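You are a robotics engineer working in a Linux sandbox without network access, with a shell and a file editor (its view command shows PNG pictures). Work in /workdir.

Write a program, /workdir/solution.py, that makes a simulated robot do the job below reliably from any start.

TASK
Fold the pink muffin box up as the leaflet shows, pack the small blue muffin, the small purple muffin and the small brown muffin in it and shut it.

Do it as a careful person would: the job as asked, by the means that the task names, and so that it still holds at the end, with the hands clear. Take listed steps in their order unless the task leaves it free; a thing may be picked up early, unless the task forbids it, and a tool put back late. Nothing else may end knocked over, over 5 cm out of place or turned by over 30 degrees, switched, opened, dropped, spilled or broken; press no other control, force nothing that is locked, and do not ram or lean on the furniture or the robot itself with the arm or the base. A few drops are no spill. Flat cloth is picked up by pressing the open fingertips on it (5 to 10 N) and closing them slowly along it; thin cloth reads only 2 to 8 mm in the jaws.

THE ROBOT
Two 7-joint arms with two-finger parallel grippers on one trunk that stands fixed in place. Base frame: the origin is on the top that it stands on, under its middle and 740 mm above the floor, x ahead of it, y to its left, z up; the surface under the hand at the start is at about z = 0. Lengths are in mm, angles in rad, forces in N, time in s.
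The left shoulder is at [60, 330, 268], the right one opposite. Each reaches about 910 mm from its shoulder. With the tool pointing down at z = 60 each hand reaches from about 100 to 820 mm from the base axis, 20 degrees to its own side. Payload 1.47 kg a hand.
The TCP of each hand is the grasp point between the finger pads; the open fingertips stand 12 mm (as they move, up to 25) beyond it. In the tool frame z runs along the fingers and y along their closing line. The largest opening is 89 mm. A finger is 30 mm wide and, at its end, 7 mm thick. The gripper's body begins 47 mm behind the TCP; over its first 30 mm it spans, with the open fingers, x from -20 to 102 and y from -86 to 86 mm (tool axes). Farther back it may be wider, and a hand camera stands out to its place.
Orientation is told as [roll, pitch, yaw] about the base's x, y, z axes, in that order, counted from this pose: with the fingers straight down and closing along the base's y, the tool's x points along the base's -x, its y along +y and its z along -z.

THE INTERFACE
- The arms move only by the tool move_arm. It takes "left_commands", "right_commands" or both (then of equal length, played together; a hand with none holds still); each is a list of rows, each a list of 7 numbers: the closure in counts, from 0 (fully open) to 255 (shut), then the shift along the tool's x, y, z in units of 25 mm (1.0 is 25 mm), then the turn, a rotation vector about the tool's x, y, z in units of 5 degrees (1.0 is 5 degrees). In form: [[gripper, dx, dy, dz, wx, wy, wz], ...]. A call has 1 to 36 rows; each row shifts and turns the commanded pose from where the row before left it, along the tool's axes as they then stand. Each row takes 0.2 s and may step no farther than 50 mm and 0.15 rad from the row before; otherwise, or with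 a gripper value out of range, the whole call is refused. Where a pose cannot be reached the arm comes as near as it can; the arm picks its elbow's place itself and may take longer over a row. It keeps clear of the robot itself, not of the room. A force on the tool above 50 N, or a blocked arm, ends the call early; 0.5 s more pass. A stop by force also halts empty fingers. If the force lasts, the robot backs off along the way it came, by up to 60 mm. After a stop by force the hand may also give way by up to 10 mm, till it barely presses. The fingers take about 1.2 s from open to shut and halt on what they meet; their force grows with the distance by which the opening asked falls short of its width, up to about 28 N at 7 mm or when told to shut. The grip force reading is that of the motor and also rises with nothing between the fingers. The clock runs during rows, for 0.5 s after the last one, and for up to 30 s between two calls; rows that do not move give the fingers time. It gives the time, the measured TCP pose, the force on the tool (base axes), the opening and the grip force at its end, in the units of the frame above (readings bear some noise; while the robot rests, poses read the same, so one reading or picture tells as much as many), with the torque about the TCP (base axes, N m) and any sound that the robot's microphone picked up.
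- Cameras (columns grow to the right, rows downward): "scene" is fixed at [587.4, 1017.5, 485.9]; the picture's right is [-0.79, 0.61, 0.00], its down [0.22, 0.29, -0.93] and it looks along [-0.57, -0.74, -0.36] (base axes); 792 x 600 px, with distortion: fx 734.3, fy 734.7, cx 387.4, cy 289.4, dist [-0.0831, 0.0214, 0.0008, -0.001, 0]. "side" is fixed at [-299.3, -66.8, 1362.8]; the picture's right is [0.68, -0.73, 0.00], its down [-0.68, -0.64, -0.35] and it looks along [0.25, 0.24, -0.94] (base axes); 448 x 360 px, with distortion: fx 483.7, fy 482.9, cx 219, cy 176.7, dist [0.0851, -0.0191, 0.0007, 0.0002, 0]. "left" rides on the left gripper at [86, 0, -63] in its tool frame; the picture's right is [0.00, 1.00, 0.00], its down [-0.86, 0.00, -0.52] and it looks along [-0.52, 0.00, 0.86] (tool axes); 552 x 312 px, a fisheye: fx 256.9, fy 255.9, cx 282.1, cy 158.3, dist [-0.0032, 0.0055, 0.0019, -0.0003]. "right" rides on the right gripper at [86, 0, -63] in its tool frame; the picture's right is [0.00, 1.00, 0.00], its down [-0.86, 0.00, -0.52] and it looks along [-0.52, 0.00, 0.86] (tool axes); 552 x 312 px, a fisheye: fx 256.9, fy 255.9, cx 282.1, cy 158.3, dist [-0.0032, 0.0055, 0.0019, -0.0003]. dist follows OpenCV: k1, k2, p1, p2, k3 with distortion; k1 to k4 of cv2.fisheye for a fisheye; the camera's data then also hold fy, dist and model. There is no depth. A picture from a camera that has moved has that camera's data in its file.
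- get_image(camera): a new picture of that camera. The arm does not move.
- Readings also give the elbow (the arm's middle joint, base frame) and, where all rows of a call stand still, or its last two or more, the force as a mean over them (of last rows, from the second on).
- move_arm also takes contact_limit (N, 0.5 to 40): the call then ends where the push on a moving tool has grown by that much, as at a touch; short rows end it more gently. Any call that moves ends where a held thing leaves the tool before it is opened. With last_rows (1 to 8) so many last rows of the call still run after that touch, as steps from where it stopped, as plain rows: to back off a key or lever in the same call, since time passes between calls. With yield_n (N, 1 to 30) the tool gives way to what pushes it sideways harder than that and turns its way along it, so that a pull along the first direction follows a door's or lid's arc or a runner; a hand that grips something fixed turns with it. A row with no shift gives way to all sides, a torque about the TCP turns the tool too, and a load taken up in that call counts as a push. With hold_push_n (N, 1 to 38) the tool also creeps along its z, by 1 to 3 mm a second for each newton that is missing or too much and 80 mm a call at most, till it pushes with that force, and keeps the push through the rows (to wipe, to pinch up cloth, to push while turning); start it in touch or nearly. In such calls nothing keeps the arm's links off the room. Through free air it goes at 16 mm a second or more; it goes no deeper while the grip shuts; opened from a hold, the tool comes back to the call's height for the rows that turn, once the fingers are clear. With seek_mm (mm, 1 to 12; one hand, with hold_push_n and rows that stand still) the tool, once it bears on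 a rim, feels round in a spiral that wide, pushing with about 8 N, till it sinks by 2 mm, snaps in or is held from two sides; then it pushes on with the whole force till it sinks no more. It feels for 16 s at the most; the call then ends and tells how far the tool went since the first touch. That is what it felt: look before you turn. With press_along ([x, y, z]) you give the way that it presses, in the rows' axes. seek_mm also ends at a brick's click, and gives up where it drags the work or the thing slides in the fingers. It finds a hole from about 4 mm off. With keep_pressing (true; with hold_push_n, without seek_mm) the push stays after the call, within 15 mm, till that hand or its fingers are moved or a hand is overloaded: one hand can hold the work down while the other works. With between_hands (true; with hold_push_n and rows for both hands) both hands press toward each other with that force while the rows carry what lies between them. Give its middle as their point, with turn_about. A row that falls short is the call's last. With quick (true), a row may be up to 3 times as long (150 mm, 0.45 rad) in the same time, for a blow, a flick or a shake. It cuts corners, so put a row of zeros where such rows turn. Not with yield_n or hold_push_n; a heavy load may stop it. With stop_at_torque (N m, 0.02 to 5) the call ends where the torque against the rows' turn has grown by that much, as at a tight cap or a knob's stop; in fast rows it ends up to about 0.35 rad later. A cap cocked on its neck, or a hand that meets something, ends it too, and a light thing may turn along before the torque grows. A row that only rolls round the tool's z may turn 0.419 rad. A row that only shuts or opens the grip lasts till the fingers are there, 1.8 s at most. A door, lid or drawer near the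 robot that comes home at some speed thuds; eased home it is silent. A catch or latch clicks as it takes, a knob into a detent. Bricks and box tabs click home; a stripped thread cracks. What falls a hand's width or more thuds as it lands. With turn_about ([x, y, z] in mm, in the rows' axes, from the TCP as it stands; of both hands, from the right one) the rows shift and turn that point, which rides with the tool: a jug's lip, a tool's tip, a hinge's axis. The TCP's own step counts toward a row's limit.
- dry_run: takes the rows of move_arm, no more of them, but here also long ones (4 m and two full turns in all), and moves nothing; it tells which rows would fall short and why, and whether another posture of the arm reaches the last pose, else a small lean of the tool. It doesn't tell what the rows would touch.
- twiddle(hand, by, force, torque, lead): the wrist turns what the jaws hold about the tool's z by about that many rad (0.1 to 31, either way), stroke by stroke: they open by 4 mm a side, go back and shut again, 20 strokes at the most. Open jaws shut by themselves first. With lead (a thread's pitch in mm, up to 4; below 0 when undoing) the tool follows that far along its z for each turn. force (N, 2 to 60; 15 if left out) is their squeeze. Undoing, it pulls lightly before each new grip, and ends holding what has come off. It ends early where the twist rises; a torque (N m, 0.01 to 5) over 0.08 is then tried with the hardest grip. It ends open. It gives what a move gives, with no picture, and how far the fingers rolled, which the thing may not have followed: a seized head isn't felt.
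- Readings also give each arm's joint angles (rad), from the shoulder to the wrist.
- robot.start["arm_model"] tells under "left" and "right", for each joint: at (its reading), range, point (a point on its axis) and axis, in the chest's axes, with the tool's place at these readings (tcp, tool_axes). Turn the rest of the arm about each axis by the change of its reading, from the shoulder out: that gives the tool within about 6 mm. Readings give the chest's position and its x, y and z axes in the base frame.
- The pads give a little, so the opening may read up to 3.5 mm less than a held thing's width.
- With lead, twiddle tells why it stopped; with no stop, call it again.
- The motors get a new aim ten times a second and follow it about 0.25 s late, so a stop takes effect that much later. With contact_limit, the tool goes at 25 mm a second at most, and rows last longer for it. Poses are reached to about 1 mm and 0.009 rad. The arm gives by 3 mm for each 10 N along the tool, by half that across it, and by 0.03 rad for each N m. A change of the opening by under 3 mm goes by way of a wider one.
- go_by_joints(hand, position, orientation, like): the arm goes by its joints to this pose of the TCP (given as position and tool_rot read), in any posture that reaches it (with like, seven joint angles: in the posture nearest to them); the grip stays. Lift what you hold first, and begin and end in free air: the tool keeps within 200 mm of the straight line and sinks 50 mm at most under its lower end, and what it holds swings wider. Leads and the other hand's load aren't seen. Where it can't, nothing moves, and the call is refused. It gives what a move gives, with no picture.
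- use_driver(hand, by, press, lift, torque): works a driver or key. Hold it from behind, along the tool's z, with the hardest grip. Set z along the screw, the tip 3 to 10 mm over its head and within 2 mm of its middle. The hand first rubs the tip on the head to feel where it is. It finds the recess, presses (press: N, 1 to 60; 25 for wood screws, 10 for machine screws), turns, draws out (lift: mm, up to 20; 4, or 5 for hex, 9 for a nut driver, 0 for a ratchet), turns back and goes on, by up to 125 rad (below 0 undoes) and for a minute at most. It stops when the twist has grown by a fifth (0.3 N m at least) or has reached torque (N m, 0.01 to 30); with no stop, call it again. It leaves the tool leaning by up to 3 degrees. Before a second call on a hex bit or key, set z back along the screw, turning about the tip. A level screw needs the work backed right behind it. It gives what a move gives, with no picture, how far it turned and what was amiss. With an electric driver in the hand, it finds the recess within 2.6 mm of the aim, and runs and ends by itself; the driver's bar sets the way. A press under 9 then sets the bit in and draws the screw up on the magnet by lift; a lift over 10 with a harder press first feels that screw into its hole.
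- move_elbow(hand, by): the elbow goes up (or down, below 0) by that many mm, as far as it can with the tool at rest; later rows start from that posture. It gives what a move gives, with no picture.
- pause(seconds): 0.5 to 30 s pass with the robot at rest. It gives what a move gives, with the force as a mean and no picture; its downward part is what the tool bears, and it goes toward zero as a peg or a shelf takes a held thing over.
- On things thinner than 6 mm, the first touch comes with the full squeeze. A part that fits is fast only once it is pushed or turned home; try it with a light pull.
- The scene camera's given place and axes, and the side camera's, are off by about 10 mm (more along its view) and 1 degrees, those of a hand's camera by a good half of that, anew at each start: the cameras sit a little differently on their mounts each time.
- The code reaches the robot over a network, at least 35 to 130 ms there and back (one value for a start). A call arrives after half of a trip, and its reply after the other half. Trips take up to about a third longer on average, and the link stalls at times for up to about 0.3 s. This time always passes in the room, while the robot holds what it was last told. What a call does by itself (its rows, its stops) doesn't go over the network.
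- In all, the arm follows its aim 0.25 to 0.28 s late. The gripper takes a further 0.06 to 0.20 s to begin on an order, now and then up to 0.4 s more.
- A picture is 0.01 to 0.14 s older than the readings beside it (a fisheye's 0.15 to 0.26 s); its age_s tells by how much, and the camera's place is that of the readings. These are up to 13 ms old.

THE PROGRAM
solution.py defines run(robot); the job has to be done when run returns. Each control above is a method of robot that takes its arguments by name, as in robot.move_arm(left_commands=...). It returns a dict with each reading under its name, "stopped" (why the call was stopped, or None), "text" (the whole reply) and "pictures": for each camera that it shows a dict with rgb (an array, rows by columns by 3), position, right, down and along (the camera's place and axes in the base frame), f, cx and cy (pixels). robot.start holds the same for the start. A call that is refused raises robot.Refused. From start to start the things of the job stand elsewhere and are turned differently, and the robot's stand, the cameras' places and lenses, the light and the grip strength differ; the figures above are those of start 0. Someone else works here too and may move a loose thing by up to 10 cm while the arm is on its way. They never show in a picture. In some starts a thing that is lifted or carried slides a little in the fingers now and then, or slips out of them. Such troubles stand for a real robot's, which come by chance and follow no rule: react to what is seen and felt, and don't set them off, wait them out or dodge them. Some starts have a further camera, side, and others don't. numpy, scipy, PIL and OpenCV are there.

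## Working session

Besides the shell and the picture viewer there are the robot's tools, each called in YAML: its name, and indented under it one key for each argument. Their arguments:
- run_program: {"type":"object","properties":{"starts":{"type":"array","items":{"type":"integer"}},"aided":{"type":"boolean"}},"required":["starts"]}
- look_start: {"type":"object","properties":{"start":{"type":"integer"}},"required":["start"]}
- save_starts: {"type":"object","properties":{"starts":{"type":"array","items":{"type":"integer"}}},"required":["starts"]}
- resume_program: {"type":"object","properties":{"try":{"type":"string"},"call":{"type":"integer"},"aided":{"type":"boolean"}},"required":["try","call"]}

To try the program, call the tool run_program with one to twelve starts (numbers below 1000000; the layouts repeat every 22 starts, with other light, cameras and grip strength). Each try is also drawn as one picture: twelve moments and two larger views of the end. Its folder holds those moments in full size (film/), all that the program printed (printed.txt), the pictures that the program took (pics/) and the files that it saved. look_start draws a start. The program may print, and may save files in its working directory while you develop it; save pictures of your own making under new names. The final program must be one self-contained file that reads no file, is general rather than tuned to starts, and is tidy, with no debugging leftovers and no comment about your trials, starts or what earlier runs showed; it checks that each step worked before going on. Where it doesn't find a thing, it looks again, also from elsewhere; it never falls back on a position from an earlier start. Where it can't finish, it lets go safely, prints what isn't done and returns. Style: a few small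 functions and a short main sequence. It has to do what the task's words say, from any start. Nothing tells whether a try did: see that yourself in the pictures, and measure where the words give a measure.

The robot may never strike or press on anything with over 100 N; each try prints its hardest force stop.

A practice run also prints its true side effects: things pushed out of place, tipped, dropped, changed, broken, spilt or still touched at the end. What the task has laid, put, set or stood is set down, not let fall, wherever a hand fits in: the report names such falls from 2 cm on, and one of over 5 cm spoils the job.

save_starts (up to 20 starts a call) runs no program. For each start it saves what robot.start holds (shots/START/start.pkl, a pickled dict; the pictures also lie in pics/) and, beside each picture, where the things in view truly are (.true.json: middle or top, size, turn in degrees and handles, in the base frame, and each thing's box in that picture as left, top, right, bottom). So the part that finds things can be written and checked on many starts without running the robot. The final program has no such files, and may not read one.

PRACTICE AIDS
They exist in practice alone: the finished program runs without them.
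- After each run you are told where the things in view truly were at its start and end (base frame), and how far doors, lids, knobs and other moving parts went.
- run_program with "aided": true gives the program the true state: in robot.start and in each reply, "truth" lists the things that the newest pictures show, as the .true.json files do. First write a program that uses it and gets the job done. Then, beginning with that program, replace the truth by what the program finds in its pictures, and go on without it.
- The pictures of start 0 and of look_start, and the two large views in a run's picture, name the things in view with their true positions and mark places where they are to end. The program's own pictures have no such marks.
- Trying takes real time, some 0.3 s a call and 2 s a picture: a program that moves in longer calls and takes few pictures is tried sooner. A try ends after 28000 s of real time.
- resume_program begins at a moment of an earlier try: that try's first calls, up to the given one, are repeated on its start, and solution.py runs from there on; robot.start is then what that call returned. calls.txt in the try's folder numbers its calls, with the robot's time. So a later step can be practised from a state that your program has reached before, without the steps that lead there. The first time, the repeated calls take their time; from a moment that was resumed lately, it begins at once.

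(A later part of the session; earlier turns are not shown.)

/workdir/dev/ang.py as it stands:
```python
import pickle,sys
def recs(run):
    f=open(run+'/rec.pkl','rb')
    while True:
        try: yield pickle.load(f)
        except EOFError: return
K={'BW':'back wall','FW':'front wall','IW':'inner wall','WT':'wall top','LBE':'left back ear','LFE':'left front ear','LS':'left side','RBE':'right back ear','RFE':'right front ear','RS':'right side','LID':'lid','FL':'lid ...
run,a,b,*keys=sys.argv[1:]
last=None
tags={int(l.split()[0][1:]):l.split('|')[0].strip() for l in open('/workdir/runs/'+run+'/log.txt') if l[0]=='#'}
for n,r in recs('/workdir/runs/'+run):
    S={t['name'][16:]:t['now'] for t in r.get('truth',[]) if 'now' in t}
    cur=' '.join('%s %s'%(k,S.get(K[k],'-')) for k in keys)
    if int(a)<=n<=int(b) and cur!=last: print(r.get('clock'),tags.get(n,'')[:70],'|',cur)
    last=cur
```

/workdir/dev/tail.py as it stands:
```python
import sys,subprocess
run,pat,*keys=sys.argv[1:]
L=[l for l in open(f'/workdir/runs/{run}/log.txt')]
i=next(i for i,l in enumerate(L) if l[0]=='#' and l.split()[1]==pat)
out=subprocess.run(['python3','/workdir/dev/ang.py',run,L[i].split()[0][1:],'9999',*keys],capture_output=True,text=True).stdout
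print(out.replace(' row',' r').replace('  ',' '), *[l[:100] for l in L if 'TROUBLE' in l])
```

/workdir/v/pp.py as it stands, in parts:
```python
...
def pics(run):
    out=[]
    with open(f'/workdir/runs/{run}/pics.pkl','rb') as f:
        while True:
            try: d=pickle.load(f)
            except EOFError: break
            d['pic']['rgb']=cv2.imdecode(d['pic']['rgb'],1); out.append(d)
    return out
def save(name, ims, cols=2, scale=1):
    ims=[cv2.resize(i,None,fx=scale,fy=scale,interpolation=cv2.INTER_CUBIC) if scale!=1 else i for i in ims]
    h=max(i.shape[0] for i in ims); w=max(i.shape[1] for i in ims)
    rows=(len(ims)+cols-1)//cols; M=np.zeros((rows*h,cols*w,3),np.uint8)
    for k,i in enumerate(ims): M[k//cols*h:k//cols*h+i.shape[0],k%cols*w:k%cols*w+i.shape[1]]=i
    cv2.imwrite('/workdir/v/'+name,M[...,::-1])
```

```bash
cd /workdir; cat sol/c_fold.py
```

```text
# ----------------------------------------------------------------- folding
# A crease is a Frame on the fold line whose u points out along the flat panel.

def lift_panel(hand, crease, length, yaw):
    """Push on a flat panel's edge with the fingers' narrow side, so that friction carries it up.

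    The first pass only gives the edge some height; the second has a safe hold and stays on it.
    Returns the crease where it was felt.
    """
    def at(u, z, lean=0):
        return crease.pose(u + 15, 0, z, yaw, (lean, 0))

    def reach():
        return crease.local(fingertips(hand.pose))[0] - 15

    def arc(angle):
        out, up = unit(angle)
        return crease.way(out, 0, up) * (length - 1)

    def seat(z, force):
        for _ in range(4):
            if not hand.feel(at(length - 17, z), limit=3.5, step=1.2):
                return False
            if hand.press(crease.way(-1, 0), force) or z > 1:
                return True
            hand.move(at(reach() + 1.5, z), rest=1)
        return False

    def swing(first, last, force, slope):
        felt = crease.part(reach() - length * unit(first)[0], 0)
        angles = np.linspace(first, last, int((last - first) / 3) + 1)[1:]
        hand.push(-arc(slope), force, *[shifted(hand.aim, arc(a) - arc(first)) for a in angles], rest=1)
        return felt if np.linalg.norm(hand.force) > 2 else None

    hand.move(at(length + 9, 95), at(length + 9, 10), at(length + 9, 4))
    for _ in range(5):
        hand.move(at(length + 8, 1), rest=1)
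        hand.move(at(length + 7, 0.5), rest=1)
        lifted = seat(0.5, 11) and swing(1, 42, 11, 12)
        hand.move(at(length + 10, fingertips(hand.pose)[2] + 3), at(length + 10, 8), at(length + 8, 3.5), step=14, rest=1)
        felt = lifted and seat(3.5, 7) and swing(17, 50, 7, 0)
        if felt:
            hand.move(shifted(at(0.25 * length, 0.7 * length, 10), felt.origin - crease.origin), step=5)
            return felt
        hand.move(at(length + 10, fingertips(hand.pose)[2] + 3), at(length + 10, 4), step=14)
    raise Trouble("a panel did not come up with the finger")


def fold_panel(hand, crease, length, yaw, turn, top):
    """Raise a panel and bend it far over, for it springs back by half."""
    def at(angle, stage=None):
        out, up = unit(angle)
        lean = np.interp(stage or angle, (60, 150), (10, 22))
        radius = length - np.interp(stage or angle, (100, 140), (13, 9))
        above = 1.5 + 12 * max(0, -unit(angle + lean)[1])
        return crease.pose(radius * out + above * up, 0, 1.5 + radius * up - above * out, turn, (lean, 0), edge=-6)

    crease = lift_panel(hand, crease, length, yaw)
    hand.move(crease.pose(length + 20, 0, 0.75 * length, yaw, (5, 0)), step=15)
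    hand.fly(crease.pose(length + 16, 0, 0.5 * length, turn, (5, 0)))
    hand.move(crease.pose(length + 6, 0, 8, turn, (10, 0), edge=-6),
              *[at(a) for a in np.linspace(25, top, 18)], step=10, rest=2)
    if np.linalg.norm(hand.force) < 1.5:
        raise Trouble("a panel is not under the finger")
    for _ in range(7):
        short = (at(top) - hand.pose)[:3]
        if short[2] > -1.5:
            break
        room = (42 - np.linalg.norm(hand.force)) / 4
        back = [shifted(hand.aim, -6 * normal(short))] if room < 1 else []
        hand.move(*back, shifted(hand.aim, normal(short) * min(np.linalg.norm(short), 4, room)), step=4, rest=1)
    back = [at(a, stage=180) for a in np.linspace(top, top / 2, 8)[1:]]
    hand.move(*back, shifted(at(top / 2, stage=80), crease.way(18, 0, 8)), step=12)
    hand.move(crease.pose(length - 5, 0, 110, turn))
    return crease


def fold_beside(left, right, box, side, u, v, length, top):
    """Fold a panel at the box's far (1) or near (-1) side: the left hand holds, the right one folds."""
    yaw, lean = 90 * (1 - side), (-22 * side, 0)
    left.fly(box.pose(-15 * side, v + 27, 130, yaw, lean))
    left.hold_down(box, -7 * side, v + 27, yaw, 29, brace=(4 * side, 0), lean=lean)
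    right.fly(box.pose(side * (u + length - 15), v - 75, 110, -90 + 45 * side),
              box.pose(side * (u + length + 24), v - 25, 100, -yaw))
    fold_panel(right, box.part(side * u, v - 25, yaw), length, -yaw, -90, top)
    left.rise()
    left.fly(shifted(left.aim, box.way(0, 130, 60)))
    right.rise(150)
    right.straighten()


def fold_ear(hand, box, side, end, yaw, lean=0):
    """Sweep an ear round with one finger, then pinch it against its side wall."""
    def at(angle, room=0):
        along, across = unit(angle)
        offset = 1.5 + room + 6.5 * abs(along) + 15 * abs(across)
        pad = 83 - 35 * across + offset * along
        opening = max(np.interp(angle, (20, 70, 100, 170), (70, 100, 100, 78)) - pad, 0)
        tilt = np.interp(angle, (-40, 70), (lean, 0))
        v = 78 + 35 * along + offset * across
        return box.pose(side * (pad + opening / 2), end * v, 12, yaw, (tilt, 0), opening)

    hand.move(shifted(at(-55, 7), 85 * UP), at(-55, 7))
    hand.move(*[at(a) for a in np.linspace(-50, 170, 23)], step=10, rest=4)
    if hand.pose[6] < 7:
        raise Trouble("an ear is not between the fingers")
    free = box.pose(side * 50, end * 42, 12, yaw, opening=76)
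    hand.move(free, step=3, rest=2)
    hand.move(shifted(free, 85 * UP))


def fold_back_ears(left, right, box):
    left.fly(box.pose(0, 160, 110, 90))
    left.hold_down(box, 0, 160, 90, 15)
    right.fly(box.pose(0, -110, 110, -90))
    fold_ear(right, box, -1, -1, -90, lean=12)
    fold_ear(right, box, 1, -1, -90)
    left.rise()


def fold_front_ears(left, right, box):
    right.fly(box.pose(30, -150, 110, -270))
    right.hold_down(box, 30, -150, -270, 15)
    left.fly(box.pose(100, 110, 110, 90))
    fold_ear(left, box, 1, 1, 90)
    fold_ear(left, box, -1, 1, 90)
    right.rise()


def pull_front_wall_up(hand, crease):
    """Take the inner wall, which stands up from the flat front wall, and lift the front wall by it."""
    def at(angle, opening=0, depth=26):
        lean = min(angle, 20)
        u, z = 58 * unit(angle) + depth * unit(90 + lean)
        return crease.pose(u, 0, z + 1.5, 180, (-lean, 0), opening)

    hand.move(at(0, 44, 90), at(0, 44))
    hand.move(at(0), rest=4)
    if not 0.5 < hand.pose[6] < 8:
        raise Trouble("the inner wall is not between the fingers")
    hand.move(*map(at, range(5, 71, 5)), rest=1)
    hand.move(at(70, 40), rest=2)
    hand.move(shifted(at(70, 70), crease.way(30, 0, 35)))


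def roll_inner_wall(hand, crease):
    """Stand the front wall up with one finger and curl the inner wall over the ears with the other."""
    def jaw(u, z, opening, lean):
        return crease.pose(u, 0, z, 180, (lean, 0), opening, edge=opening / 2)

    def curl(angle, lean):
        inward, down = unit(angle)
        opening = (2.5 + 35 * inward + 1.5 * down) / unit(lean)[0]
        return jaw(2.5, 59.5 - 35 * down + 1.5 * inward - opening * unit(lean)[1], opening, lean)

    hand.move(jaw(72, 100, 76, 30), jaw(72, 18, 76, 30))
    hand.move(*[jaw(3 + 44 * unit(a)[0], 44 * unit(a)[1] - 1, 72, np.interp(a, (35, 90), (30, 45)))
                for a in range(30, 91, 6)], rest=1)
    hand.move(curl(-25, 45), step=4, rest=2)
    hand.move(curl(0, 33), curl(20, 22), curl(40, 10), step=4, turn=3, rest=2)
    hand.move(curl(55, 3), curl(70, 0), curl(82, 0), step=2, turn=3, rest=2)
    hand.move(shifted(jaw(1.5, 20, 9, 0), 0, opening=0), rest=4)
    if hand.pose[6] > 14:
        raise Trouble("the inner wall did not go down")


def lock_tabs(left, right, crease):
    """The right hand presses the wall's top flat; the left one pinches the tabs over their slots and lets them sink."""
    def astride(opening, z=16):
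        return box.pose(u, 83 - max(opening, 9.4) / 2, z, 180, (20, 0), opening)

    box = crease.part(-81.5, 0, -90)
    u = -crease.local(left.pose[:3])[1]
    left.move(shifted(left.aim, 0, opening=16), rest=2)
    left.move(astride(15), step=3, turn=4)
    right.rise()
    right.fly(box.pose(-20, -70, 125, -225), box.pose(-40, -70, 125, -160), box.pose(-70, -70, 125, -90))
    right.move(box.pose(-85, 20, 110, -90, (-25, 0)))
    right.touch_down(box, u - 65, 76, -90, (-25, 0), z=56)
    right.press(-UP, 30)
    right.push(-UP, 37, keep_pressing=True)
    for opening in VARIANT['pinch']:
        left.move(astride(opening), rest=3)
        left.move(astride(14), rest=3)
        if left.robot.clicked:
            break
    left.robot.picture('scene', 'tabs')
    right.move(box.pose(u - 75, 76, 100, -90, (-25, 0)), box.pose(-85, 20, 110, -90, (-25, 0)),
               box.pose(0, -100, 130, -90))
    left.move(box.pose(u, 72, 16, 180, (20, 0), 30), rest=3)
    left.move(box.pose(u + 10, 60, 45, 180, (20, 0), 80), rest=1)
    left.move(box.pose(u + 30, 70, 120, 180, (20, 0), 80))


def fold_front(left, right, box):
    left.fly(box.pose(0, 211, 110, 90))
    right.fly(box.pose(10, -65, 110, -270, (0, -18)))
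    right.hold_down(box, 0, -58, -270, 29, brace=(0, 4), lean=(0, -18))
    crease = fold_panel(left, box.part(0, 139, 90), 50.5, 90, 180, 170).part(-57.5, 0)
    if VARIANT['pull']:
        pull_front_wall_up(left, crease)
    else:
        left.fly(crease.pose(83, 0, 100, 90))
        lift_panel(left, crease, 60, 90)
        left.move(crease.pose(80, 0, 60, 90), crease.pose(80, 0, 110, 90))
        left.fly(crease.pose(60, 0, 110, 180))
    roll_inner_wall(left, crease.part(0, -15))
    lock_tabs(left, right, crease)


def carry(hand, box, goal):
    """Slide the box to goal by its far wall."""
    hand.fly(box.pose(78, 0, 110, 90, opening=50))
    hand.move(box.pose(78, 0, 22, 90, opening=50))
    hand.move(box.pose(76.5, 0, 22, 90), step=3, rest=5)
    if not 0.5 < hand.pose[6] < 14:
        raise Trouble("no wall of the box is between the fingers")
    hand.move(goal.pose(76.5, 0, 22, 90), step=14, turn=2, rest=2)
    hand.move(shifted(hand.aim, 0, opening=30), rest=3)
    hand.rise()


def fold_flap(left, right, box):
    left.fly(box.pose(0, -190, 120, 270, (0, 20)))
    left.hold_down(box, 0, -200, 270, 29, brace=(0, -4), lean=(0, 20))
    right.fly(box.pose(0, -357, 110, -270))
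    fold_panel(right, box.part(0, -287, -90), 46, -270, -180, VARIANT['flap'])
    left.rise()


# ----------------------------------------------------------------- the lid

def behind_lid(box, angle):
    """The right hand's pose on the lid's outside: up to 90 degrees the back wall rises, then the lid bends."""
    back, up = unit(angle)
    height, radius = (1.5, np.interp(angle, (40, 80), (182, 170))) if angle < 90 else (52.5, np.interp(angle, (110, 150), (119, 112)))
    lean = np.interp(angle, (20, 80, 170), (32, 10, 20))
    above = 1.5 + 12 * max(0, -unit(angle + lean)[1])
    hinge = box.part(0, -82, -90)
    return hinge.pose(radius * back + above * up, 0, height + radius * up - above * back, -180, (lean, 0), edge=-6)


def sweep_lid(right, box, first, last):
    angles = np.linspace(first, last, int(abs(last - first) / 5) + 2)
    right.move(*[behind_lid(box, a) for a in angles], step=18, rest=1)


def get_behind_lid(right, box, angle):
    """Come down behind the lid's end and slide the fingers under it."""
    under = behind_lid(box, angle)
    right.fly(box.pose(0, -335, 170, -180))
    right.move(shifted(under, box.way(0, -65, 0)), under, step=30)


def raise_back_wall(left, right, box):
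    """Lift the lid by its flap, then get behind it and stand the back wall up."""
    def at(angle, opening=0, away=0):
        back, up = unit(angle)
        lean = 0.55 * angle
        v, z = 205 * np.array([-back, up]) + (14 + away) * unit(90 - lean)
        return box.pose(0, v - 82, z + 1.5, -180, (0, lean), opening)

    left.fly(box.pose(0, 30, 120, 270, (0, 20)))
    left.hold_down(box, 0, 25, 270, 15, lean=(0, 20))
    right.fly(at(0, 76, 80))
    right.move(at(0, 76))
    right.move(at(0), rest=6)
    if not 0.5 < right.pose[6] < 8:
        raise Trouble("the lid's flap is not between the fingers")
    right.move(*map(at, range(4, 69, 4)), *map(at, range(62, 31, -6)), rest=1)
    right.move(at(32, 60), rest=3)
    right.move(at(32, 60, 60))
    get_behind_lid(right, box, 10)
    sweep_lid(right, box, 10, 100)
    sweep_lid(right, box, 100, 40)
    right.move(box.pose(0, -290, 120, -180, (0, 0)), box.pose(0, -320, 170, -180))
    left.rise()


def on_lid(box, tilt, radius, lean, opening):
    """The right hand's forward finger bears on the lid, which stands open by tilt."""
    ahead, up = unit(tilt)
    above = 1.5 + 3.5 * abs(unit(lean - tilt)[1])
    return box.part(0, -82, -90).pose(above * up - radius * ahead, 0, 52.5 + radius * up + above * ahead,
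                                      -180, (lean, 0), opening, edge=-opening / 2 - 3.5)





def shut_lid(left, right, box):
    """The right hand brings the lid over; the left one keeps the box from sliding, then tucks the flap in."""
    def front(v, z, lean):
        return box.pose(0, v + 15 * unit(lean)[0], z - 15 * unit(lean)[1], 270, (0, lean), 56)

    def astride(tilt, radius=76):
        return on_lid(box, tilt, radius, tilt + 11, 85)

    def lower(*poses, limit=12):
        if right.feel(*poses, limit=limit, step=4):
            raise Trouble("the lid catches on the box")

    left.fly(front(100, 120, 30))
    left.move(front(94, 38, 30), front(83, 38, 30), step=20)
    get_behind_lid(right, box, 25)
    sweep_lid(right, box, 25, 120)
    lower(*[behind_lid(box, a) for a in range(125, 146, 5)])
    right.move(on_lid(box, 35, 98, 24, 30), on_lid(box, 35, 62, 30, 85), step=8, rest=2)
    lower(astride(33, 64), astride(28, 72), astride(24))
    left.move(front(125, 45, 25), front(122, 72, 0))
    left.move(front(85, 63, 0), step=4)
    left.move(front(67, 62, 12), step=4, rest=1)
    lower(*map(astride, (21, 18, 15)), limit=20)
    left.move(front(70, 64, 20), step=2, turn=3)
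    lower(*map(astride, (12, 10, 8)), limit=20)
    left.move(front(80, 68, 20), front(110, 110, 20), step=10)
    lower(astride(5), limit=20)
    right.feel(*map(astride, range(4, -4, -1)), limit=10)
    right.move(right.aim, rest=2)
    right.move(astride(8, 70), step=3, rest=1)
    right.rise(150)


# ------------------------------------------------------------- the muffins

def over_muffin(place, z, opening):
    """Near its own base the left hand leans outward, so that the arm need not fold up."""
    x, y = place[:2] - SHOULDERS["left"][:2]
    bearing = np.degrees(np.arctan2(y, x))
    lean = np.degrees(np.arcsin(np.clip((225 - np.hypot(x, y)) / 270, 0, 0.5)))
    yaw = bearing + 180 if lean > 5 else max(bearing + 180, 160)
    return BASE.pose(*place[:2], z, yaw, lean * unit(yaw - 180), opening)


def pick_muffin(left, place):
    left.move(over_muffin(place, 60, 82), over_muffin(place, 16, 82), step=20)
    left.move(over_muffin(place, 16, 46), rest=4)
    if not 47 < left.pose[6] < 60:
        raise Trouble("no muffin is between the fingers")
    left.move(shifted(left.aim, 85 * UP), step=20)


def set_muffin(left, box, u, v, yaw):
    lean = np.hypot(*left.aim[4:6]) * unit(yaw - 180)
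    left.swing_to(box.pose(u, v, 105, yaw, lean, 46))
    left.move(box.pose(u, v, 22, yaw, lean, 46), step=15)
    left.feel(box.pose(u, v, 11, yaw, lean, 46), limit=2.5, step=1.5)
    left.move(shifted(left.aim, 0, opening=61), rest=3)
    left.rise(110)
```

```bash
cd /workdir; cat dev/pre.py dev/f1.py dev/hook.py dev/mk dev/chk dev/ed.py v/cam.py v/pp.py
```

```text
def view_pose(hand, box, v=-60):
    x, y, _ = box.point(0, v)
    if hand.name == 'left': return BASE.pose(max(x + 85, 235), max(y, -170), 215, 180)
    return BASE.pose(max(x + 45, 235), y, 205, 0, (30, 0))
def see(hand, box, v=-60, tag=''):
    hand.fly(view_pose(hand, box, v)); hand.straighten()
    hand.robot.picture(hand.name, tag); return true_box(hand.robot)
def push_leaflet(left, right, robot):
    left.rise(290); right.rise(290)
    if left.aim[1] > 500: left.swing_to(BASE.pose(100, 720, 290, 270))
    y0 = right.aim[1]
    right.move(BASE.pose(300, y0, 290, 0)); robot.picture('right', 'leaflet')
    right.move(BASE.pose(280, y0, 290, 0, (25, 0))); robot.picture('right', 'first')
    t = robot.T['box leaflet']; x, y = t['centre'][:2]
    leaflet = Frame(x, y, t['yaw'] + 90)
    if y < 0: right.fly(BASE.pose(400, -540, 290, -45)); left.swing_to(BASE.pose(320, 100, 290, 0))
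    hand = right if y > 0 else left
    hand.move(BASE.pose(x - 140, y, 290, 0, opening=80), BASE.pose(x - 140, y, 20, 0, opening=80))
    hand.move(BASE.pose(470, y, 20, 0, opening=80), step=18)
    hand.feel(BASE.pose(502, y, 20, 0, opening=80), limit=5, step=5)
    hand.move(BASE.pose(400, y, 110, 0, opening=80))
    return leaflet
def slide_blank(left, right, robot, goal):
    box = true_box(robot)
    hand = right if box.origin[1] > -20 else left
    for k in range(8):
        box = see(hand, box, tag='drag')
        way = goal.origin - box.origin
        if np.linalg.norm(way) < 25: break
        along = box.axes.T @ normal(way)
        u, v, _ = -35 * along
        if hand is left: v = max(v, -115 - box.origin[1])
        u = max(u, (165 - box.point(0, v)[0]) / box.axes[0, 0])
        stroke = min(1.15 * np.linalg.norm(way), (112 - u) / 0.35, 230)
        yaw = (np.degrees(np.arctan2(along[1], along[0])) + 90) % 180 - 90
        yaw += 180 * (hand is left and yaw < 30) - 180 * (hand is right and yaw > 30)
        hand.touch_down(box, u, v, yaw, opening=70)
        start = hand.pose[:2]
        end = start + normal(way)[:2] * stroke
        for _ in range(5):
            hand.move(shifted(hand.aim, -2.2 * UP))
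            if not hand.feel(np.r_[end, hand.aim[2:]], limit=14, step=5):
                break
        box = Frame(*(box.origin[:2] + 0.85 * (hand.pose[:2] - start)), box.yaw)
        hand.move(shifted(hand.aim, 20 * UP), step=10)
    return box
def restore(left, right, robot, box, leaflet, pushed, home):
    front = min(leaflet.point(-96, v)[0] for v in (-210, 210))
    left.fly(box.pose(99, 0, 110, 0, opening=70))
    left.move(box.pose(99, 0, 26, 0, opening=70))
    way = box.origin[0] + 99 - front
    left.move(BASE.pose(front + 5, box.origin[1] + np.clip(home - box.origin[1], -0.35 * way, 0.35 * way), 26, 0, opening=70), step=14, turn=2)
    left.move(shifted(left.aim, [10, 0, 0]), shifted(left.aim, [10, 0, 90]))
    see(left, true_box(robot), 0, 'pushed')
    hand = left if leaflet.origin[1] > 0 else right
    if hand is right: left.fly(BASE.pose(330, 330, 300, 180))
    hook = lambda f, u, z: f.pose(u, 0, z, 0, (-30, 0), 70)
    hand.fly(BASE.pose(480, pushed.origin[1], 300, 0, opening=70)); robot.picture(hand.name, 'leaflet2')
    hand.move(hook(pushed, 60, 290), step=30)
    hand.feel(hook(pushed, 78, 280), hook(pushed, 78, 250), limit=10, step=5)
    hand.move(hook(leaflet, 90, 250), step=14, turn=2)
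    hand.move(hook(leaflet, 100, 252), hook(leaflet, 100, 300))
VARIANT = dict(pull=True, lid_only=False, wing=174, flap=128, pinch=(7, 0, 0))
def main(robot):
    left, right = Hand(robot, 'left'), Hand(robot, 'right')
    A = robot.T['box leaflet']['centre'][1] > 0
    key = int(robot.T['B']['centre'][0])
    VARIANT.update({152: dict(flap=118), 126: dict(flap=152), 138: dict(flap=140), 74: dict(flap=128), 170: dict(flap=140), 133: dict(flap=118), 161: dict(flap=152)}.get(key, {})); log(VARIANT)
    work = Frame(335, -10 if A else -135)
    y2 = min(228, min(t['centre'][1] for n, t in robot.T.items() if n.startswith('small')) - 130)
    second, third = Frame(335, y2), Frame(np.clip(200 + np.sqrt(max(0, 235 ** 2 - (y2 + 120) ** 2)), 335, 405), y2); home = true_box(robot).origin[1]
    def park():
        right.fly(BASE.pose(430, work.origin[1] - (242 if A else 300), 105, np.clip(right.aim[3], -200, -45))); right.straighten()
    def look(v, tag):
        if right.aim[0] < 330: right.fly(BASE.pose(340, right.aim[1] - 50, 120, right.aim[3]))
        park(); return see(left, true_box(robot), v, tag)
    def stage(v, tag, job, tries=2):
        for k in range(tries):
            box = look(v, tag)
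            try: job(box); return True
            except Trouble as e:
                log('TROUBLE', tag, e); robot.picture('scene', 'trouble')
                for h in (right, left):
                    h.move(shifted(h.aim, 0, opening=min(h.pose[6] + 20, 80) if h.pose[6] > 1.5 else 0), rest=2); h.rise(130)
                left.fly(shifted(left.aim, [0, 130, 40]))
    def moved(box, goal):
        carry(left, box, goal)
        if os.environ.get('FAKE'): robot.r.box = list(goal.origin[:2])
    leaflet = push_leaflet(left, right, robot)
    pushed = Frame(604, leaflet.origin[1])
    if os.environ.get('FAKE'): robot.r.box = list(work.origin[:2])
    box = slide_blank(left, right, robot, work)
    if A: right.fly(BASE.pose(400, -150, 130, -20)); park(); left.swing_to(BASE.pose(420, 100, 215, 180))
    else: park()
    left.fly(box.pose(0, 130, 215, 270)); robot.picture('left', 'cal')
    left.fly(box.pose(-10, -45, 215, 90)); robot.picture('left', 'cal')
    stage(-60, 'flat', lambda b: fold_beside(left, right, b, 1, 76.5, 20, 51, 164))
    stage(-40, 'far side', lambda b: moved(b, work))
    stage(-40, 'carried', lambda b: fold_beside(left, right, b, -1, 76.5, 20, 51, 164))
    if not VARIANT['lid_only']:
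        stage(-20, 'near side', lambda b: (fold_back_ears(left, right, b), fold_front_ears(left, right, b)), 1)
        stage(0, 'ears', lambda b: fold_front(left, right, b), 1)
        robot.picture('scene', 'front')
        log('LOCKED' if robot.clicked else 'NO CLICK')
    stage(0, 'front', lambda b: moved(b, second))
    stage(-120, 'carried', lambda b: fold_beside(left, right, b, 1, 72, -190, 43.5, VARIANT['wing']))
    if not A: stage(-120, 'far wing', lambda b: moved(b, third))
    stage(-120, 'far wing', lambda b: fold_beside(left, right, b, -1, 72, -185, 43.5, VARIANT['wing']))
    stage(-120, 'near wing', lambda b: fold_flap(left, right, b))
    stage(-120, 'flap', lambda b: raise_back_wall(left, right, b))
    look(40, 'back wall')
    muffins = sorted((np.array(t['centre']) for n, t in robot.T.items() if n.startswith('small')), key=lambda p: np.hypot(p[0] - 60, p[1] - 330))
    left.swing_to(BASE.pose(400, np.mean(muffins, 0)[1], 215, 180)); robot.picture('left', 'muffins')
    for place, spot in zip(muffins, ((32, 22, 180), (-32, 22, 180), (0, -33, 90))):
        try:
            left.swing_to(over_muffin(place, 120, 82)); robot.picture('left', 'muffin')
            place = min((np.array(t['centre']) for n, t in robot.T.items() if n.startswith('small')), key=lambda p: np.linalg.norm(p - place))
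            pick_muffin(left, place)
            set_muffin(left, true_box(robot), *spot)
        except Trouble as e:
            log('TROUBLE', e); robot.picture('scene', 'trouble'); left.move(shifted(left.aim, 0, opening=80), rest=3); left.rise(130)
    for k in range(3):
        stage(40, 'packed', lambda b: shut_lid(left, right, b), 1)
        look(0, 'shut')
        if robot.angle('lid') > 80: break
    robot.picture('scene', 'shut'); robot.pause(20)
    box = look(0, 'shut')
    restore(left, right, robot, box, leaflet, pushed, home)
    robot.pause(20); robot.picture('scene', 'end')

# ================= dev instrumentation =================
import pickle, sys, os
np.set_printoptions(precision=1, suppress=True, linewidth=200)
Rot = Rotation; tipz = tip_reach; HANDS = ('left', 'right')
LOG = open('log.txt', 'w'); REC = open('rec.pkl', 'wb'); PICS = open('pics.pkl', 'wb')
def log(*a): print(*a, file=LOG, flush=True)
SHORT = {'back wall':'BW','front wall':'FW','inner wall':'IW','wall top':'WT','left back ear':'LBE','left front ear':'LFE','left side':'LS','right back ear':'RBE','right front ear':'RFE','right side':'RS','lid':'LID','lid flap':'FL','left lid wing':'LW','right lid wing':'RW'}
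def truth(r): return {t['name'].replace('pink muffin box', 'B').strip(): t for t in r.get('truth', [])}
def rpy2R(r): return Rot.from_euler('xyz', r).as_matrix() @ TOOL_DOWN
def R2rpy(R): return Rot.from_matrix(R @ TOOL_DOWN).as_euler('xyz')
class Spy:
    Refused = None
    def __init__(s, robot):
        s.r = robot; s.start = s.last = robot.start; s.n = 0; s.Refused = robot.Refused; s.seen = {}; s.T = truth(s.last); s.check = True; s.clicked = False
        m = robot.start.get('arm_model') or pickle.load(open('/workdir/shots/0/start.pkl', 'rb'))['arm_model']
        s.arms = {h: Arm(h, m[h]) for h in HANDS}
    def state(s, r):
        T = truth(r); s.T.update(T); b = T.get('B'); S = {}
        if b: S['B'] = '(%.0f,%.0f y%.1f%s)' % (*b['centre'][:2], b['yaw'] % 360 - 180, ' t%.0f' % b['tilt'] if b['tilt'] > 1 else '')
        for n, t in sorted(T.items()):
            if 'now' in t: S[SHORT.get(n[2:], n)] = '%.0f' % (t['now'] if abs(t['now']) > 1.5 else 0); s.seen.setdefault(SHORT.get(n[2:], n), '0')
            elif 'small' in n: S[n.split()[1][:2]] = '(%.0f,%.0f,%.0f%s)' % (*t['centre'], ' t%.0f' % t['tilt'] if t['tilt'] > 4 else '')
            elif 'leaflet' in n: S['leaf'] = '(%.0f,%.0f y%.0f%s)' % (*t['centre'][:2], t['yaw'], ' t%.0f' % t['tilt'] if t['tilt'] > 1 else '')
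        out = ' '.join(k + v for k, v in S.items() if s.seen.get(k) != v); s.seen.update(S); return out
    def tag(s):
        f = sys._getframe(2)
        while f and (f.f_code.co_name in ('play', 'move', 'feel', 'push', 'press', 'move_arm', 'get_image', 'done', 'move_both', 'picture', 'fly')): f = f.f_back
        return f.f_code.co_name
    def done(s, r, what):
        s.n += 1; s.last = r if 'left_position' in r else s.last
        pickle.dump((s.n, {k: v for k, v in r.items() if k != 'pictures'}), REC); REC.flush()
        st = (r.get('stopped') or '').replace('the force on the tool changed by as much as was asked', 'TOUCH').replace('stopped in ', '').split('; the comm')[0].replace(' (right hand)', '').replace(' (left hand)', '').replace('the held thing left the tool', 'LEFT')
        s.clicked |= 'click' in r.get('text', '')
        extra = ' '.join(l for l in r.get('text', '').split('\n') if 'sound' in l or 'short by' in l or 'hear' in l or 'leant' in l or 'click' in l or 'thud' in l)
        log(' '.join(('#%d %s %s %s | %s %s' % (s.n, s.tag(), what, st, s.state(r), extra)).split()))
        return r
    def move_arm(s, **kw):
        P = {}
        for h in HANDS:
            if kw.get(h + '_commands'):
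                p, R = np.array(s.last[h + '_position']), rpy2R(s.last[h + '_tool_rot']); P[h] = []
                for r in kw[h + '_commands']:
                    p = p + R @ (np.array(r[1:4]) * 25); R = R @ Rot.from_rotvec(np.radians(r[4:]) * 5).as_matrix(); P[h].append((p, R, WIDEST * (1 - r[0] / 255)))
        if s.check:
            g = path_gap(s, P)
            if g[0] < 20: log('  GAP %.0f' % g[0], g[1], g[2], 'row', g[3])
        r = s.r.move_arm(**kw); what = ''
        for h in P:
            q = read_pose(r, h, 0); F = np.array(r.get(h + '_mean force', r[h + '_wrist_force']))
            what += '%s%s w%.0f%s ' % (h[0].upper(), fingertips(q).round(1), q[6], ' F%s' % F.round().astype(int) if np.linalg.norm(F) > 1.7 else '')
        return s.done(r, what)
    def go_by_joints(s, **kw):
        h = kw['hand']; q = np.degrees(s.last[h + '_joint angles']).round()
        try: r = s.r.go_by_joints(**kw)
        except s.Refused as e: log('REFUSED', e); raise
        return s.done(r, 'joints %s %s -> %s' % (h, q, np.degrees(r[h + '_joint angles']).round()))
    def get_image(s, camera): return s.done(s.r.get_image(camera=camera), 'pic ' + camera)
    def picture(s, camera, tag):
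        r = s.get_image(camera); p = dict(r['pictures'].get(camera, {}))
        if p:
            p['rgb'] = cv2.imencode('.png', np.ascontiguousarray(p['rgb']))[1]
            pickle.dump(dict(n=s.n, camera=camera, tag=tag, pic=p, T=dict(s.T), read={k: v for k, v in s.last.items() if k not in ('pictures', 'truth', 'arm_model')}), PICS); PICS.flush()
        return r
    def angle(s, name): return s.T.get('B ' + name, {}).get('now', 90)
    def pause(s, seconds): return s.done(s.r.pause(seconds=seconds), 'pause')
def true_box(robot):
    b = robot.T['B']; return Frame(*b['centre'][:2], b['yaw'] % 360 - 180)
def run(robot):
    spy = Spy(robot)
    try: main(spy)
    except Trouble as e:
        log('TROUBLE', e); spy.picture('scene', 'trouble')
    log('END', spy.last.get('clock'))
def rodr(a, t):
    K = np.array([[0, -a[2], a[1]], [a[2], 0, -a[0]], [-a[1], a[0], 0]]); return np.eye(3) + np.sin(t) * K + (1 - np.cos(t)) * K @ K
class Arm:
    def __init__(s, h, m):
        CH = np.array([0, 0, 267.8]); s.h = h
        s.at = np.array(m['at']); s.rng = np.array(m['range']); s.pt = np.array(m['point']) + CH
        s.ax = np.array(m['axis']); s.ax /= np.linalg.norm(s.ax, axis=1)[:, None]
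        s.tcp = np.array(m['tcp']) + CH; s.R = Rot.from_matrix(np.array(m['tool_axes']).T).as_matrix()
    def fk(s, q):
        R = np.eye(3); t = np.zeros(3); P = []; A = []
        for i in range(7):
            P.append(R @ s.pt[i] + t); A.append(R @ s.ax[i])
            Q = rodr(s.ax[i], q[i] - s.at[i]); t = R @ (s.pt[i] - Q @ s.pt[i]) + t; R = R @ Q
        return R @ s.tcp + t, R @ s.R, np.array(P), np.array(A)
    def ik(s, q, p, R, it=60, q0=None, k=0.0):
        q = np.array(q, float)
        for _ in range(it):
            pp, RR, P, A = s.fk(q)
            e = np.r_[(p - pp) / 300, Rot.from_matrix(R @ RR.T).as_rotvec()]
            J = np.vstack([np.cross(A, pp - P).T / 300, A.T])
            Ji = J.T @ np.linalg.inv(J @ J.T + 1e-5 * np.eye(6))
            d = Ji @ e
            if q0 is not None: d = d + k * (np.eye(7) - Ji @ J) @ (q0 - q)
            n = np.abs(d).max(); q += d * min(1, 0.15 / max(n, 1e-9))
            if n < 1e-4: break
        return q
    def posture(s, p, R):
        d = p - 150 * R[:, 2] - s.pt[0]; az = np.arctan2(d[1], d[0]); yaw = np.arctan2(-R[1, 0], -R[0, 0])
        sg = s.ax[0][2] > 0
        q7 = (np.pi + (az - yaw) * (1 if sg else -1) + np.pi) % (2 * np.pi) - np.pi
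        q0 = np.array([az if sg else -az, 0, 0, 2.3, 0, 0.8, q7])
        return s.ik(q0, p, R, q0=q0, k=0.3)
from scipy.spatial.distance import cdist
def _box(x0,x1,y0,y1,z0,z1,s=16):
    g=[np.linspace(a,b,max(2,int(np.ceil((b-a)/s))+1)) for a,b in ((x0,x1),(y0,y1),(z0,z1))]
    P=np.stack(np.meshgrid(*g,indexing='ij'),-1); m=np.zeros(P.shape[:3],bool)
    m[[0,-1]]=True; m[:,[0,-1]]=True; m[:,:,[0,-1]]=True
    return P[m]
_FIX=np.vstack([_box(-26,26,-51,51,-95,-47),_box(-35,35,-46,46,-150,-95),_box(-50,-30,-18,18,-115,-70),_box(73,110,-14,14,-104,-67),_box(35,75,-5,5,-125,-100),_box(-10,10,38,52,-175,-157)])
def cloud(p,R,w,P=None):
    "spheres (x,y,z,r) of a hand and, with the joints' points P, of its arm"
    F=[]; w=max(w,0)
    for s in (1,-1):
        F+=[_box(-15,15,w/2,w/2+7,tipz(w)-12,tipz(w))*[1,s,1],_box(-15,15,w/2,w/2+15,tipz(w)-50,tipz(w)-12)*[1,s,1],_box(-10,10,40,52+34*(w/89)**0.6,-95,-55)*[1,s,1]]
    H=np.vstack([_FIX]+F); S=[np.c_[H@R.T+p,np.zeros(len(H))]]
    S.append(np.array([[*(p+R[:,2]*z),40] for z in (-165,-190,-215,-245)]))
    if P is not None:
        side=normal(np.cross(UP,P[3]-P[1]) if abs(P[3]-P[1])[:2].max()>40 else np.cross(UP,P[5]-P[1]))*75
        for a,c,r in ((P[1]-side,P[1]+side,48),(P[5],p-R[:,2]*247,50),(P[3],P[5],58),(P[1],P[2],62),(P[1]*[1,1,0],P[1],55)):
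            S.append(np.array([[*(a+(c-a)*t),r] for t in np.linspace(0,1,8)]))
    return np.vstack(S)
def gap(A,B):
    D=cdist(A[:,:3],B[:,:3])-A[:,3:]-B[:,3]
    i,j=np.unravel_index(D.argmin(),D.shape); return D[i,j],A[i],B[j]
def path_gap(b,poses):
    q={h:np.array(b.last[h+'_joint angles']) for h in HANDS}; best=(1e9,); n=max(map(len,poses.values())); C={}
    for i in sorted({*range(0,n,2),n-1}):
        for h in HANDS:
            if h in poses:
                p,R,w=poses[h][i]; q[h]=b.arms[h].ik(q[h],p,R,it=12)
            elif h in C: continue
            else: p,R,w=np.array(b.last[h+'_position']),rpy2R(b.last[h+'_tool_rot']),b.last[h+'_grip_width']
            C[h]=cloud(p,R,w,b.arms[h].fk(q[h])[2])
        g=gap(C['left'],C['right'])
        if g[0]<best[0]: best=(*g,i)
    return best
#!/bin/bash
cd /workdir; cat sol/*.py dev/hook.py dev/pre.py dev/$1.py > solution.py; python3 -m py_compile solution.py
#!/bin/bash
cd /workdir; for s in "$@"; do echo "== $s"; python3 dev/fake.py $s 2>&1 | grep -v -E "GAP (1[7-9]|20)|joint4': (0|-1|-2|-3|-4)\}|joint7': -[0-8]\}|wall': (0|-1)\}"| cut -c1-170 | tail -30; done
import re
def sub(path, a, b):
    s=open(path).read(); assert a in s, (path, a[:60]); open(path,'w').write(s.replace(a,b,1))
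def body(path, name, new):
    s=open(path).read(); m=re.search(r'^def %s\(.*?(?=^def |^# ---|^class |\Z)'%name, s, re.S|re.M); open(path,'w').write(s[:m.start()]+new.strip('\n')+'\n\n\n'+s[m.end():])
A='/workdir/sol/a_motion.py'; B='/workdir/sol/b_vision.py'; C='/workdir/sol/c_fold.py'; D='/workdir/sol/d_main.py'; P='/workdir/dev/pre.py'; H='/workdir/dev/hook.py'; F='/workdir/dev/f1.py'
import json, cv2, numpy as np
def load(png):
    c=json.load(open(png[:-4]+'.json')); c['rgb']=cv2.imread(png)[:,:,::-1].copy()
    for k in ('position','right','down','along','dist'): c[k]=np.array(c[k],float)
    return c
def project(c,P):
    P=np.asarray(P,float)-c['position']
    x,y,z=P@c['right'],P@c['down'],P@c['along']
    d=c['dist']
    if c['model']=='fisheye':
        r=np.hypot(x,y)+1e-9; t=np.arctan2(r,z); td=t*(1+d[0]*t**2+d[1]*t**4+d[2]*t**6+d[3]*t**8)
        u,v=x/r*td,y/r*td
    else:
        z=np.maximum(z,1e-6);a,b=x/z,y/z;r2=np.minimum(a*a+b*b,2);k=1+d[0]*r2+d[1]*r2**2+d[4]*r2**3
        u=a*k+2*d[2]*a*b+d[3]*(r2+2*a*a);v=b*k+d[2]*(r2+2*b*b)+2*d[3]*a*b
    return np.stack([c['f']*u+c['cx'],c['fy']*v+c['cy']],-1)
def plane(c,o,ex,ey,w,h,s):
    X,Y=np.meshgrid(np.arange(int(w*s))/s,np.arange(int(h*s))/s)
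    P=np.array(o)+X[...,None]*np.array(ex)+Y[...,None]*np.array(ey)
    uv=project(c,P).astype(np.float32)
    return cv2.remap(c['rgb'],uv[...,0],uv[...,1],cv2.INTER_CUBIC)[:,:,::-1].copy()
import pickle, cv2, numpy as np
def pics(run):
    out=[]
    with open(f'/workdir/runs/{run}/pics.pkl','rb') as f:
        while True:
            try: d=pickle.load(f)
            except EOFError: break
            d['pic']['rgb']=cv2.imdecode(d['pic']['rgb'],1); out.append(d)
    return out
def save(name, ims, cols=2, scale=1):
    ims=[cv2.resize(i,None,fx=scale,fy=scale,interpolation=cv2.INTER_CUBIC) if scale!=1 else i for i in ims]
    h=max(i.shape[0] for i in ims); w=max(i.shape[1] for i in ims)
    rows=(len(ims)+cols-1)//cols; M=np.zeros((rows*h,cols*w,3),np.uint8)
    for k,i in enumerate(ims): M[k//cols*h:k//cols*h+i.shape[0],k%cols*w:k%cols*w+i.shape[1]]=i
    cv2.imwrite('/workdir/v/'+name,M[...,::-1])
```

```bash
cd /workdir; for s in 0 6 1 9 12 5; do echo == $s; grep -E "TROUBLE|LOCKED|NO CLICK|END|REFUSED" runs/052_start$s/log.txt; grep -c "shut_lid" runs/052_start$s/log.txt; done; python3 dev/tail.py 052_start12 shut_lid LID BW FL LW IW FW | tail -40; cat dev/fake.py; ls runs/052_start0; nproc; free -g
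```

```text
== 0
LOCKED
END 809.5
11
== 6
LOCKED
END 848.8
11
== 1
LOCKED
END 844.9
11
== 9
LOCKED
END 828.4
11
== 12
LOCKED
END 889.8
11
== 5
LOCKED
END 874.1
11
771.5 #418 shut_lid L[392.6 118.9 112.3] w56 | LID - BW - FL 72.9 LW - IW 91.1 FW 89.4
775.3 #420 get_behind_lid R[ 400.2 -330. 170.5] w0 | LID -0.1 BW - FL 72.9 LW - IW 91.1 FW 89.4
777.3 #421 get_behind_lid R[ 398.4 -246.8 73.1] w0 | LID -0.1 BW - FL 72.9 LW 92.0 IW 91.1 FW 89.4
782.4 #422 sweep_lid R[394.2 -24.9 154.3] w0 | LID 28.5 BW - FL 72.8 LW 92.0 IW 91.2 FW 89.4
786.0 #423 lower R[394.6 9.7 117.5] w0 | LID 53.5 BW - FL 72.8 LW 92.0 IW 91.4 FW 89.4
789.7 #424 shut_lid R[396.5 -66.3 67.7] w85 | LID 52.5 BW 90.5 FL 72.8 LW 92.0 IW 92.0 FW 89.5
792.2 #425 lower R[395.2 -44.8 59.1] w85 | LID 64.7 BW 90.5 FL 72.7 LW 92.0 IW 92.0 FW 89.5
793.8 #426 shut_lid L[391.7 143. 71.7] w56 | LID 64.6 BW 90.5 FL 72.7 LW 92.0 IW 92.0 FW 89.4
796.5 #427 shut_lid L[392.3 105.6 62.8] w56 | LID 64.2 BW 90.5 FL 78.3 LW 92.0 IW 92.0 FW 89.4
798.1 #428 shut_lid L[393.2 87.5 58.9] w56 | LID 63.6 BW 90.5 FL 99.4 LW 92.0 IW 92.0 FW 89.4
799.4 #429 lower R[394.7 -44.6 55.1] w86 F[ 1 -2 4] | LID 72.9 BW 90.5 FL 107.6 LW 92.0 IW 92.0 FW 89.4
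800.8 #430 shut_lid L[393.3 90.1 59.3] w56 | LID 73.5 BW 90.5 FL 102.0 LW 92.0 IW 92.0 FW 89.4
802.0 #431 lower R[394.8 -45. 51.1] w86 F[1 0 2] | LID 82.1 BW 88.3 FL 97.4 LW 92.0 IW 92.0 FW 89.4
804.2 #432 shut_lid L[391.2 130.5 104.7] w56 | LID 82.7 BW 88.9 FL 94.3 LW 92.0 IW - FW 89.4
805.0 #433 lower R[395.3 -44.4 48.5] w85 | LID 85.0 BW 89.6 FL 93.7 LW 92.0 IW - FW 89.4
807.3 #434 shut_lid R[394. -45.7 44.9] w85 F[0 0 3] | LID 92.7 BW 89.3 FL - LW 92.0 IW 92.1 FW 89.4
808.5 #435 shut_lid R[394. -45.7 44.7] w85 F[0 0 2] | LID 92.9 BW 89.2 FL - LW 92.0 IW 92.1 FW 89.4
810.0 #436 shut_lid R[394.3 -50.7 49.7] w85 | LID 93.3 BW 87.6 FL - LW 92.0 IW 92.1 FW 89.4
811.6 #437 rise R[394.9 -51.6 149. ] w85 | LID 93.3 BW 87.6 FL 86.4 LW 92.0 IW 92.1 FW 89.4
814.4 #438 park R[ 428.7 -433.2 103.8] w0 | LID 93.3 BW - FL 86.4 LW 92.0 IW 92.1 FW 89.4
816.8 #439 see L[479.5 6.4 214.5] w0 | LID 93.3 BW 87.6 FL 86.4 LW 92.0 IW 92.1 FW 89.4
848.0 #448 restore L[292. -64.9 25.8] w70 | LID 93.2 BW 87.6 FL 86.5 LW 92.0 IW 92.1 FW 89.4
855.9 #453 restore L[330.4 330.8 299.3] w0 | LID - BW 87.6 FL - LW 92.0 IW - FW -
859.2 #454 restore R[ 479.6 -222.2 300.3] w70 | LID 93.2 BW 87.6 FL - LW 92.0 IW - FW -
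861.9 #456 restore R[ 663.6 -224.4 289.7] w70 | LID - BW - FL - LW - IW 92.1 FW 89.4
868.0 #458 restore R[ 507.3 -239.2 251.1] w70 F[2 0 2] | LID 93.2 BW 87.6 FL - LW 92.0 IW - FW -
869.2 #459 restore R[ 516.1 -241.2 299.9] w70 | LID - BW 87.6 FL - LW 92.0 IW - FW 89.4

"""kinematic stand-in: python3 dev/fake.py cx cy [rec.pkl to take the start from]"""
import sys, os, pickle, runpy, numpy as np
os.environ['FAKE']='1'; os.makedirs('/tmp/fake', exist_ok=True); os.chdir('/tmp/fake')
S = runpy.run_path('/workdir/solution.py'); globals().update({k: S[k] for k in ('Rot','rpy2R','R2rpy','Arm','HANDS','cloud','log','tool_axes')})
def RD(a,b,c): return tool_axes([0,0,0,c,0,0])
class Fake:
    Refused = RuntimeError
    def __init__(s):
        st = pickle.load(open('/workdir/shots/0/start.pkl', 'rb')); s.A = {h: Arm(h, st['arm_model'][h]) for h in HANDS}
        import json,glob
        st = pickle.load(open('/workdir/shots/%s/start.pkl' % sys.argv[1], 'rb')); T = {}
        for j in glob.glob('/workdir/shots/%s/pics/*.true.json' % sys.argv[1]):
            x = json.load(open(j))
            for t in (x if isinstance(x, list) else x['things']): T[t['name']] = t
        s.things = [t for n, t in T.items() if n.startswith('small') or 'leaflet' in n]; s.box = T['pink muffin box']['centre'][:2]; s.B = T['box leaflet']['centre'][1] < 0
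        s.P = {h: (np.array(st[h + '_position']), rpy2R(st[h + '_tool_rot'])) for h in HANDS}
        if len(sys.argv) > 3:
            f = open(sys.argv[3], 'rb')
            try:
                while 1: r = pickle.load(f)[1]; s.P = {h: (np.array(r[h + '_position']), rpy2R(r[h + '_tool_rot'])) for h in HANDS} if 'left_position' in r else s.P
            except EOFError: pass
        s.q = {h: np.array(st[h + '_joint angles']) for h in HANDS}; s.w = {h: 0 for h in HANDS}; s.t = 0
        s.start = s.reply(); s.start['pictures'] = {}; s.start['arm_model'] = st['arm_model']
    def reply(s, F=0):
        r = dict(stopped=None, text='', clock=s.t, pictures={}, truth=[dict(name='pink muffin box', centre=[*s.box, 2], yaw=180, tilt=0)] + s.things)
        for h in HANDS:
            r.update({h + '_position': s.P[h][0].copy(), h + '_tool_rot': R2rpy(s.P[h][1]), h + '_wrist_force': np.array([0, 0, max(F * 0.6, 1.6)]), h + '_grip_width': 52 if abs(s.w[h] - 46) < 0.01 else max(s.w[h], 7.5), h + '_joint angles': s.q[h].copy(), h + '_elbow': s.A[h].fk(s.q[h])[2][3], h + '_moment': np.zeros(3), h+'_grip_force': 0})
        return r
    def move_arm(s, left_commands=None, right_commands=None, **kw):
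        for h, rows in zip(HANDS, (left_commands, right_commands)):
            if not rows: continue
            assert len(rows) <= 36; worst = {}
            for r in rows:
                p, R = s.P[h]; d = np.array(r[1:4]) * 25; w = np.radians(np.array(r[4:]) * 5)
                assert np.linalg.norm(d) <= 50 * (1 + 2 * ('quick' in kw)) and (np.linalg.norm(w) <= 0.15 * (1 + 2 * ('quick' in kw)) or np.linalg.norm(w[:2]) < 1e-6), r
                if kw.get('contact_limit', 99) < 5 and ((R @ d)[2] < -1 and (p + R @ [0, 0, S['tip_reach'](s.w[h])])[2] < 1 or (R @ d)[2] < -1 and r is rows[-1] or abs((R @ d)[2]) < 1 and r is rows[min(6, len(rows) - 1)]):
                    r = s.reply(); r['stopped'] = 'stopped in row 1: the force on the tool changed by as much as was asked'; return r
                s.P[h] = (p + R @ d, R @ Rot.from_rotvec(w).as_matrix()); s.w[h] = 88.9 * (1 - r[0] / 255)
                A = s.A[h]; q = s.q[h] = A.ik(s.q[h], *s.P[h], q0=s.q[h] * [1, 1, 0, 1, 1, 1, 1], k=0.05, it=20)
                C = cloud(*s.P[h], s.w[h], A.fk(q)[2]); W = np.vstack([C[:-40], C[-32:-24]])
                P, X = A.fk(q)[2:]; K = P[4] + X[4] * ((P[3] - P[4]) @ X[4])
                m = np.degrees(np.minimum(q - A.rng[:, 0], A.rng[:, 1] - q))
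                for k, v in (('joint%d' % (m.argmin() + 1), m.min() - (15 if m.argmin() != 3 else 4)), ('column', (np.hypot(*(W[:, :2] - A.pt[0][:2]).T) - W[:, 3]).min() - 85), ('pole', (np.hypot(*W[:, :2].T) - W[:, 3]).min() - 75), ('wall', K[1] + 352 + 300 * s.B), ('far', 3 - np.linalg.norm(A.fk(q)[0] - s.P[h][0]))):
                    if v < worst.get(k, 0): worst[k] = round(v)
            if 'press_along' in kw:
                p, R = s.P[h]; s.P[h] = (p + R @ np.array(kw['press_along']) * kw['hold_push_n'] * 0.2, R) if 0 else (p, R)
            if worst: log('  WARN', h, worst)
        s.t += 0.5 + 0.2 * len(left_commands or right_commands)
        return s.reply(kw.get('hold_push_n', 0))
    def go_by_joints(s, hand, position, orientation, like):
        s.P[hand] = (np.array(position), rpy2R(orientation)); s.q[hand] = np.array(like); return s.reply()
    def get_image(s, camera=0): return s.reply()
    def pause(s, seconds): return s.reply()
S['Hand'].press = lambda *a, **k: True
f = Fake(); S['run'](f); print('time', round(f.t))
L = open('log.txt').read().split('\n')
for i, l in enumerate(L):
    if 'WARN' in l or 'GAP' in l or 'TROUBLE' in l: print(l[:110], '>>', next((x for x in L[i:] if x.startswith('#')), '')[:40])
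calls.txt
film
film.png
log.txt
pics
pics.pkl
printed.txt
rec.pkl
solution.py
2
               total        used        free      shared  buff/cache   available
Mem:               3           0           3           0           0           3
Swap:              0           0           0
```

```bash
cd /workdir; cat > v/show.py <<'E'
import sys; sys.path.insert(0,'/workdir/v')
from pp import *
run=sys.argv[1]; P=pics(run)
sel=[p for p in P if p['camera']!='scene' and (len(sys.argv)<3 or p['tag'] in sys.argv[2].split(','))]
ims=[]
for p in sel:
    im=p['pic']['rgb'].copy(); cv2.putText(im,f"{p['n']} {p['camera']} {p['tag']}",(5,15),0,0.5,(255,255,0),1); ims.append(im)
save('a.png',ims,int(sys.argv[3]) if len(sys.argv)>3 else 4)
print(len(ims))
E
python3 v/show.py 052_start0
```

```text
27
```

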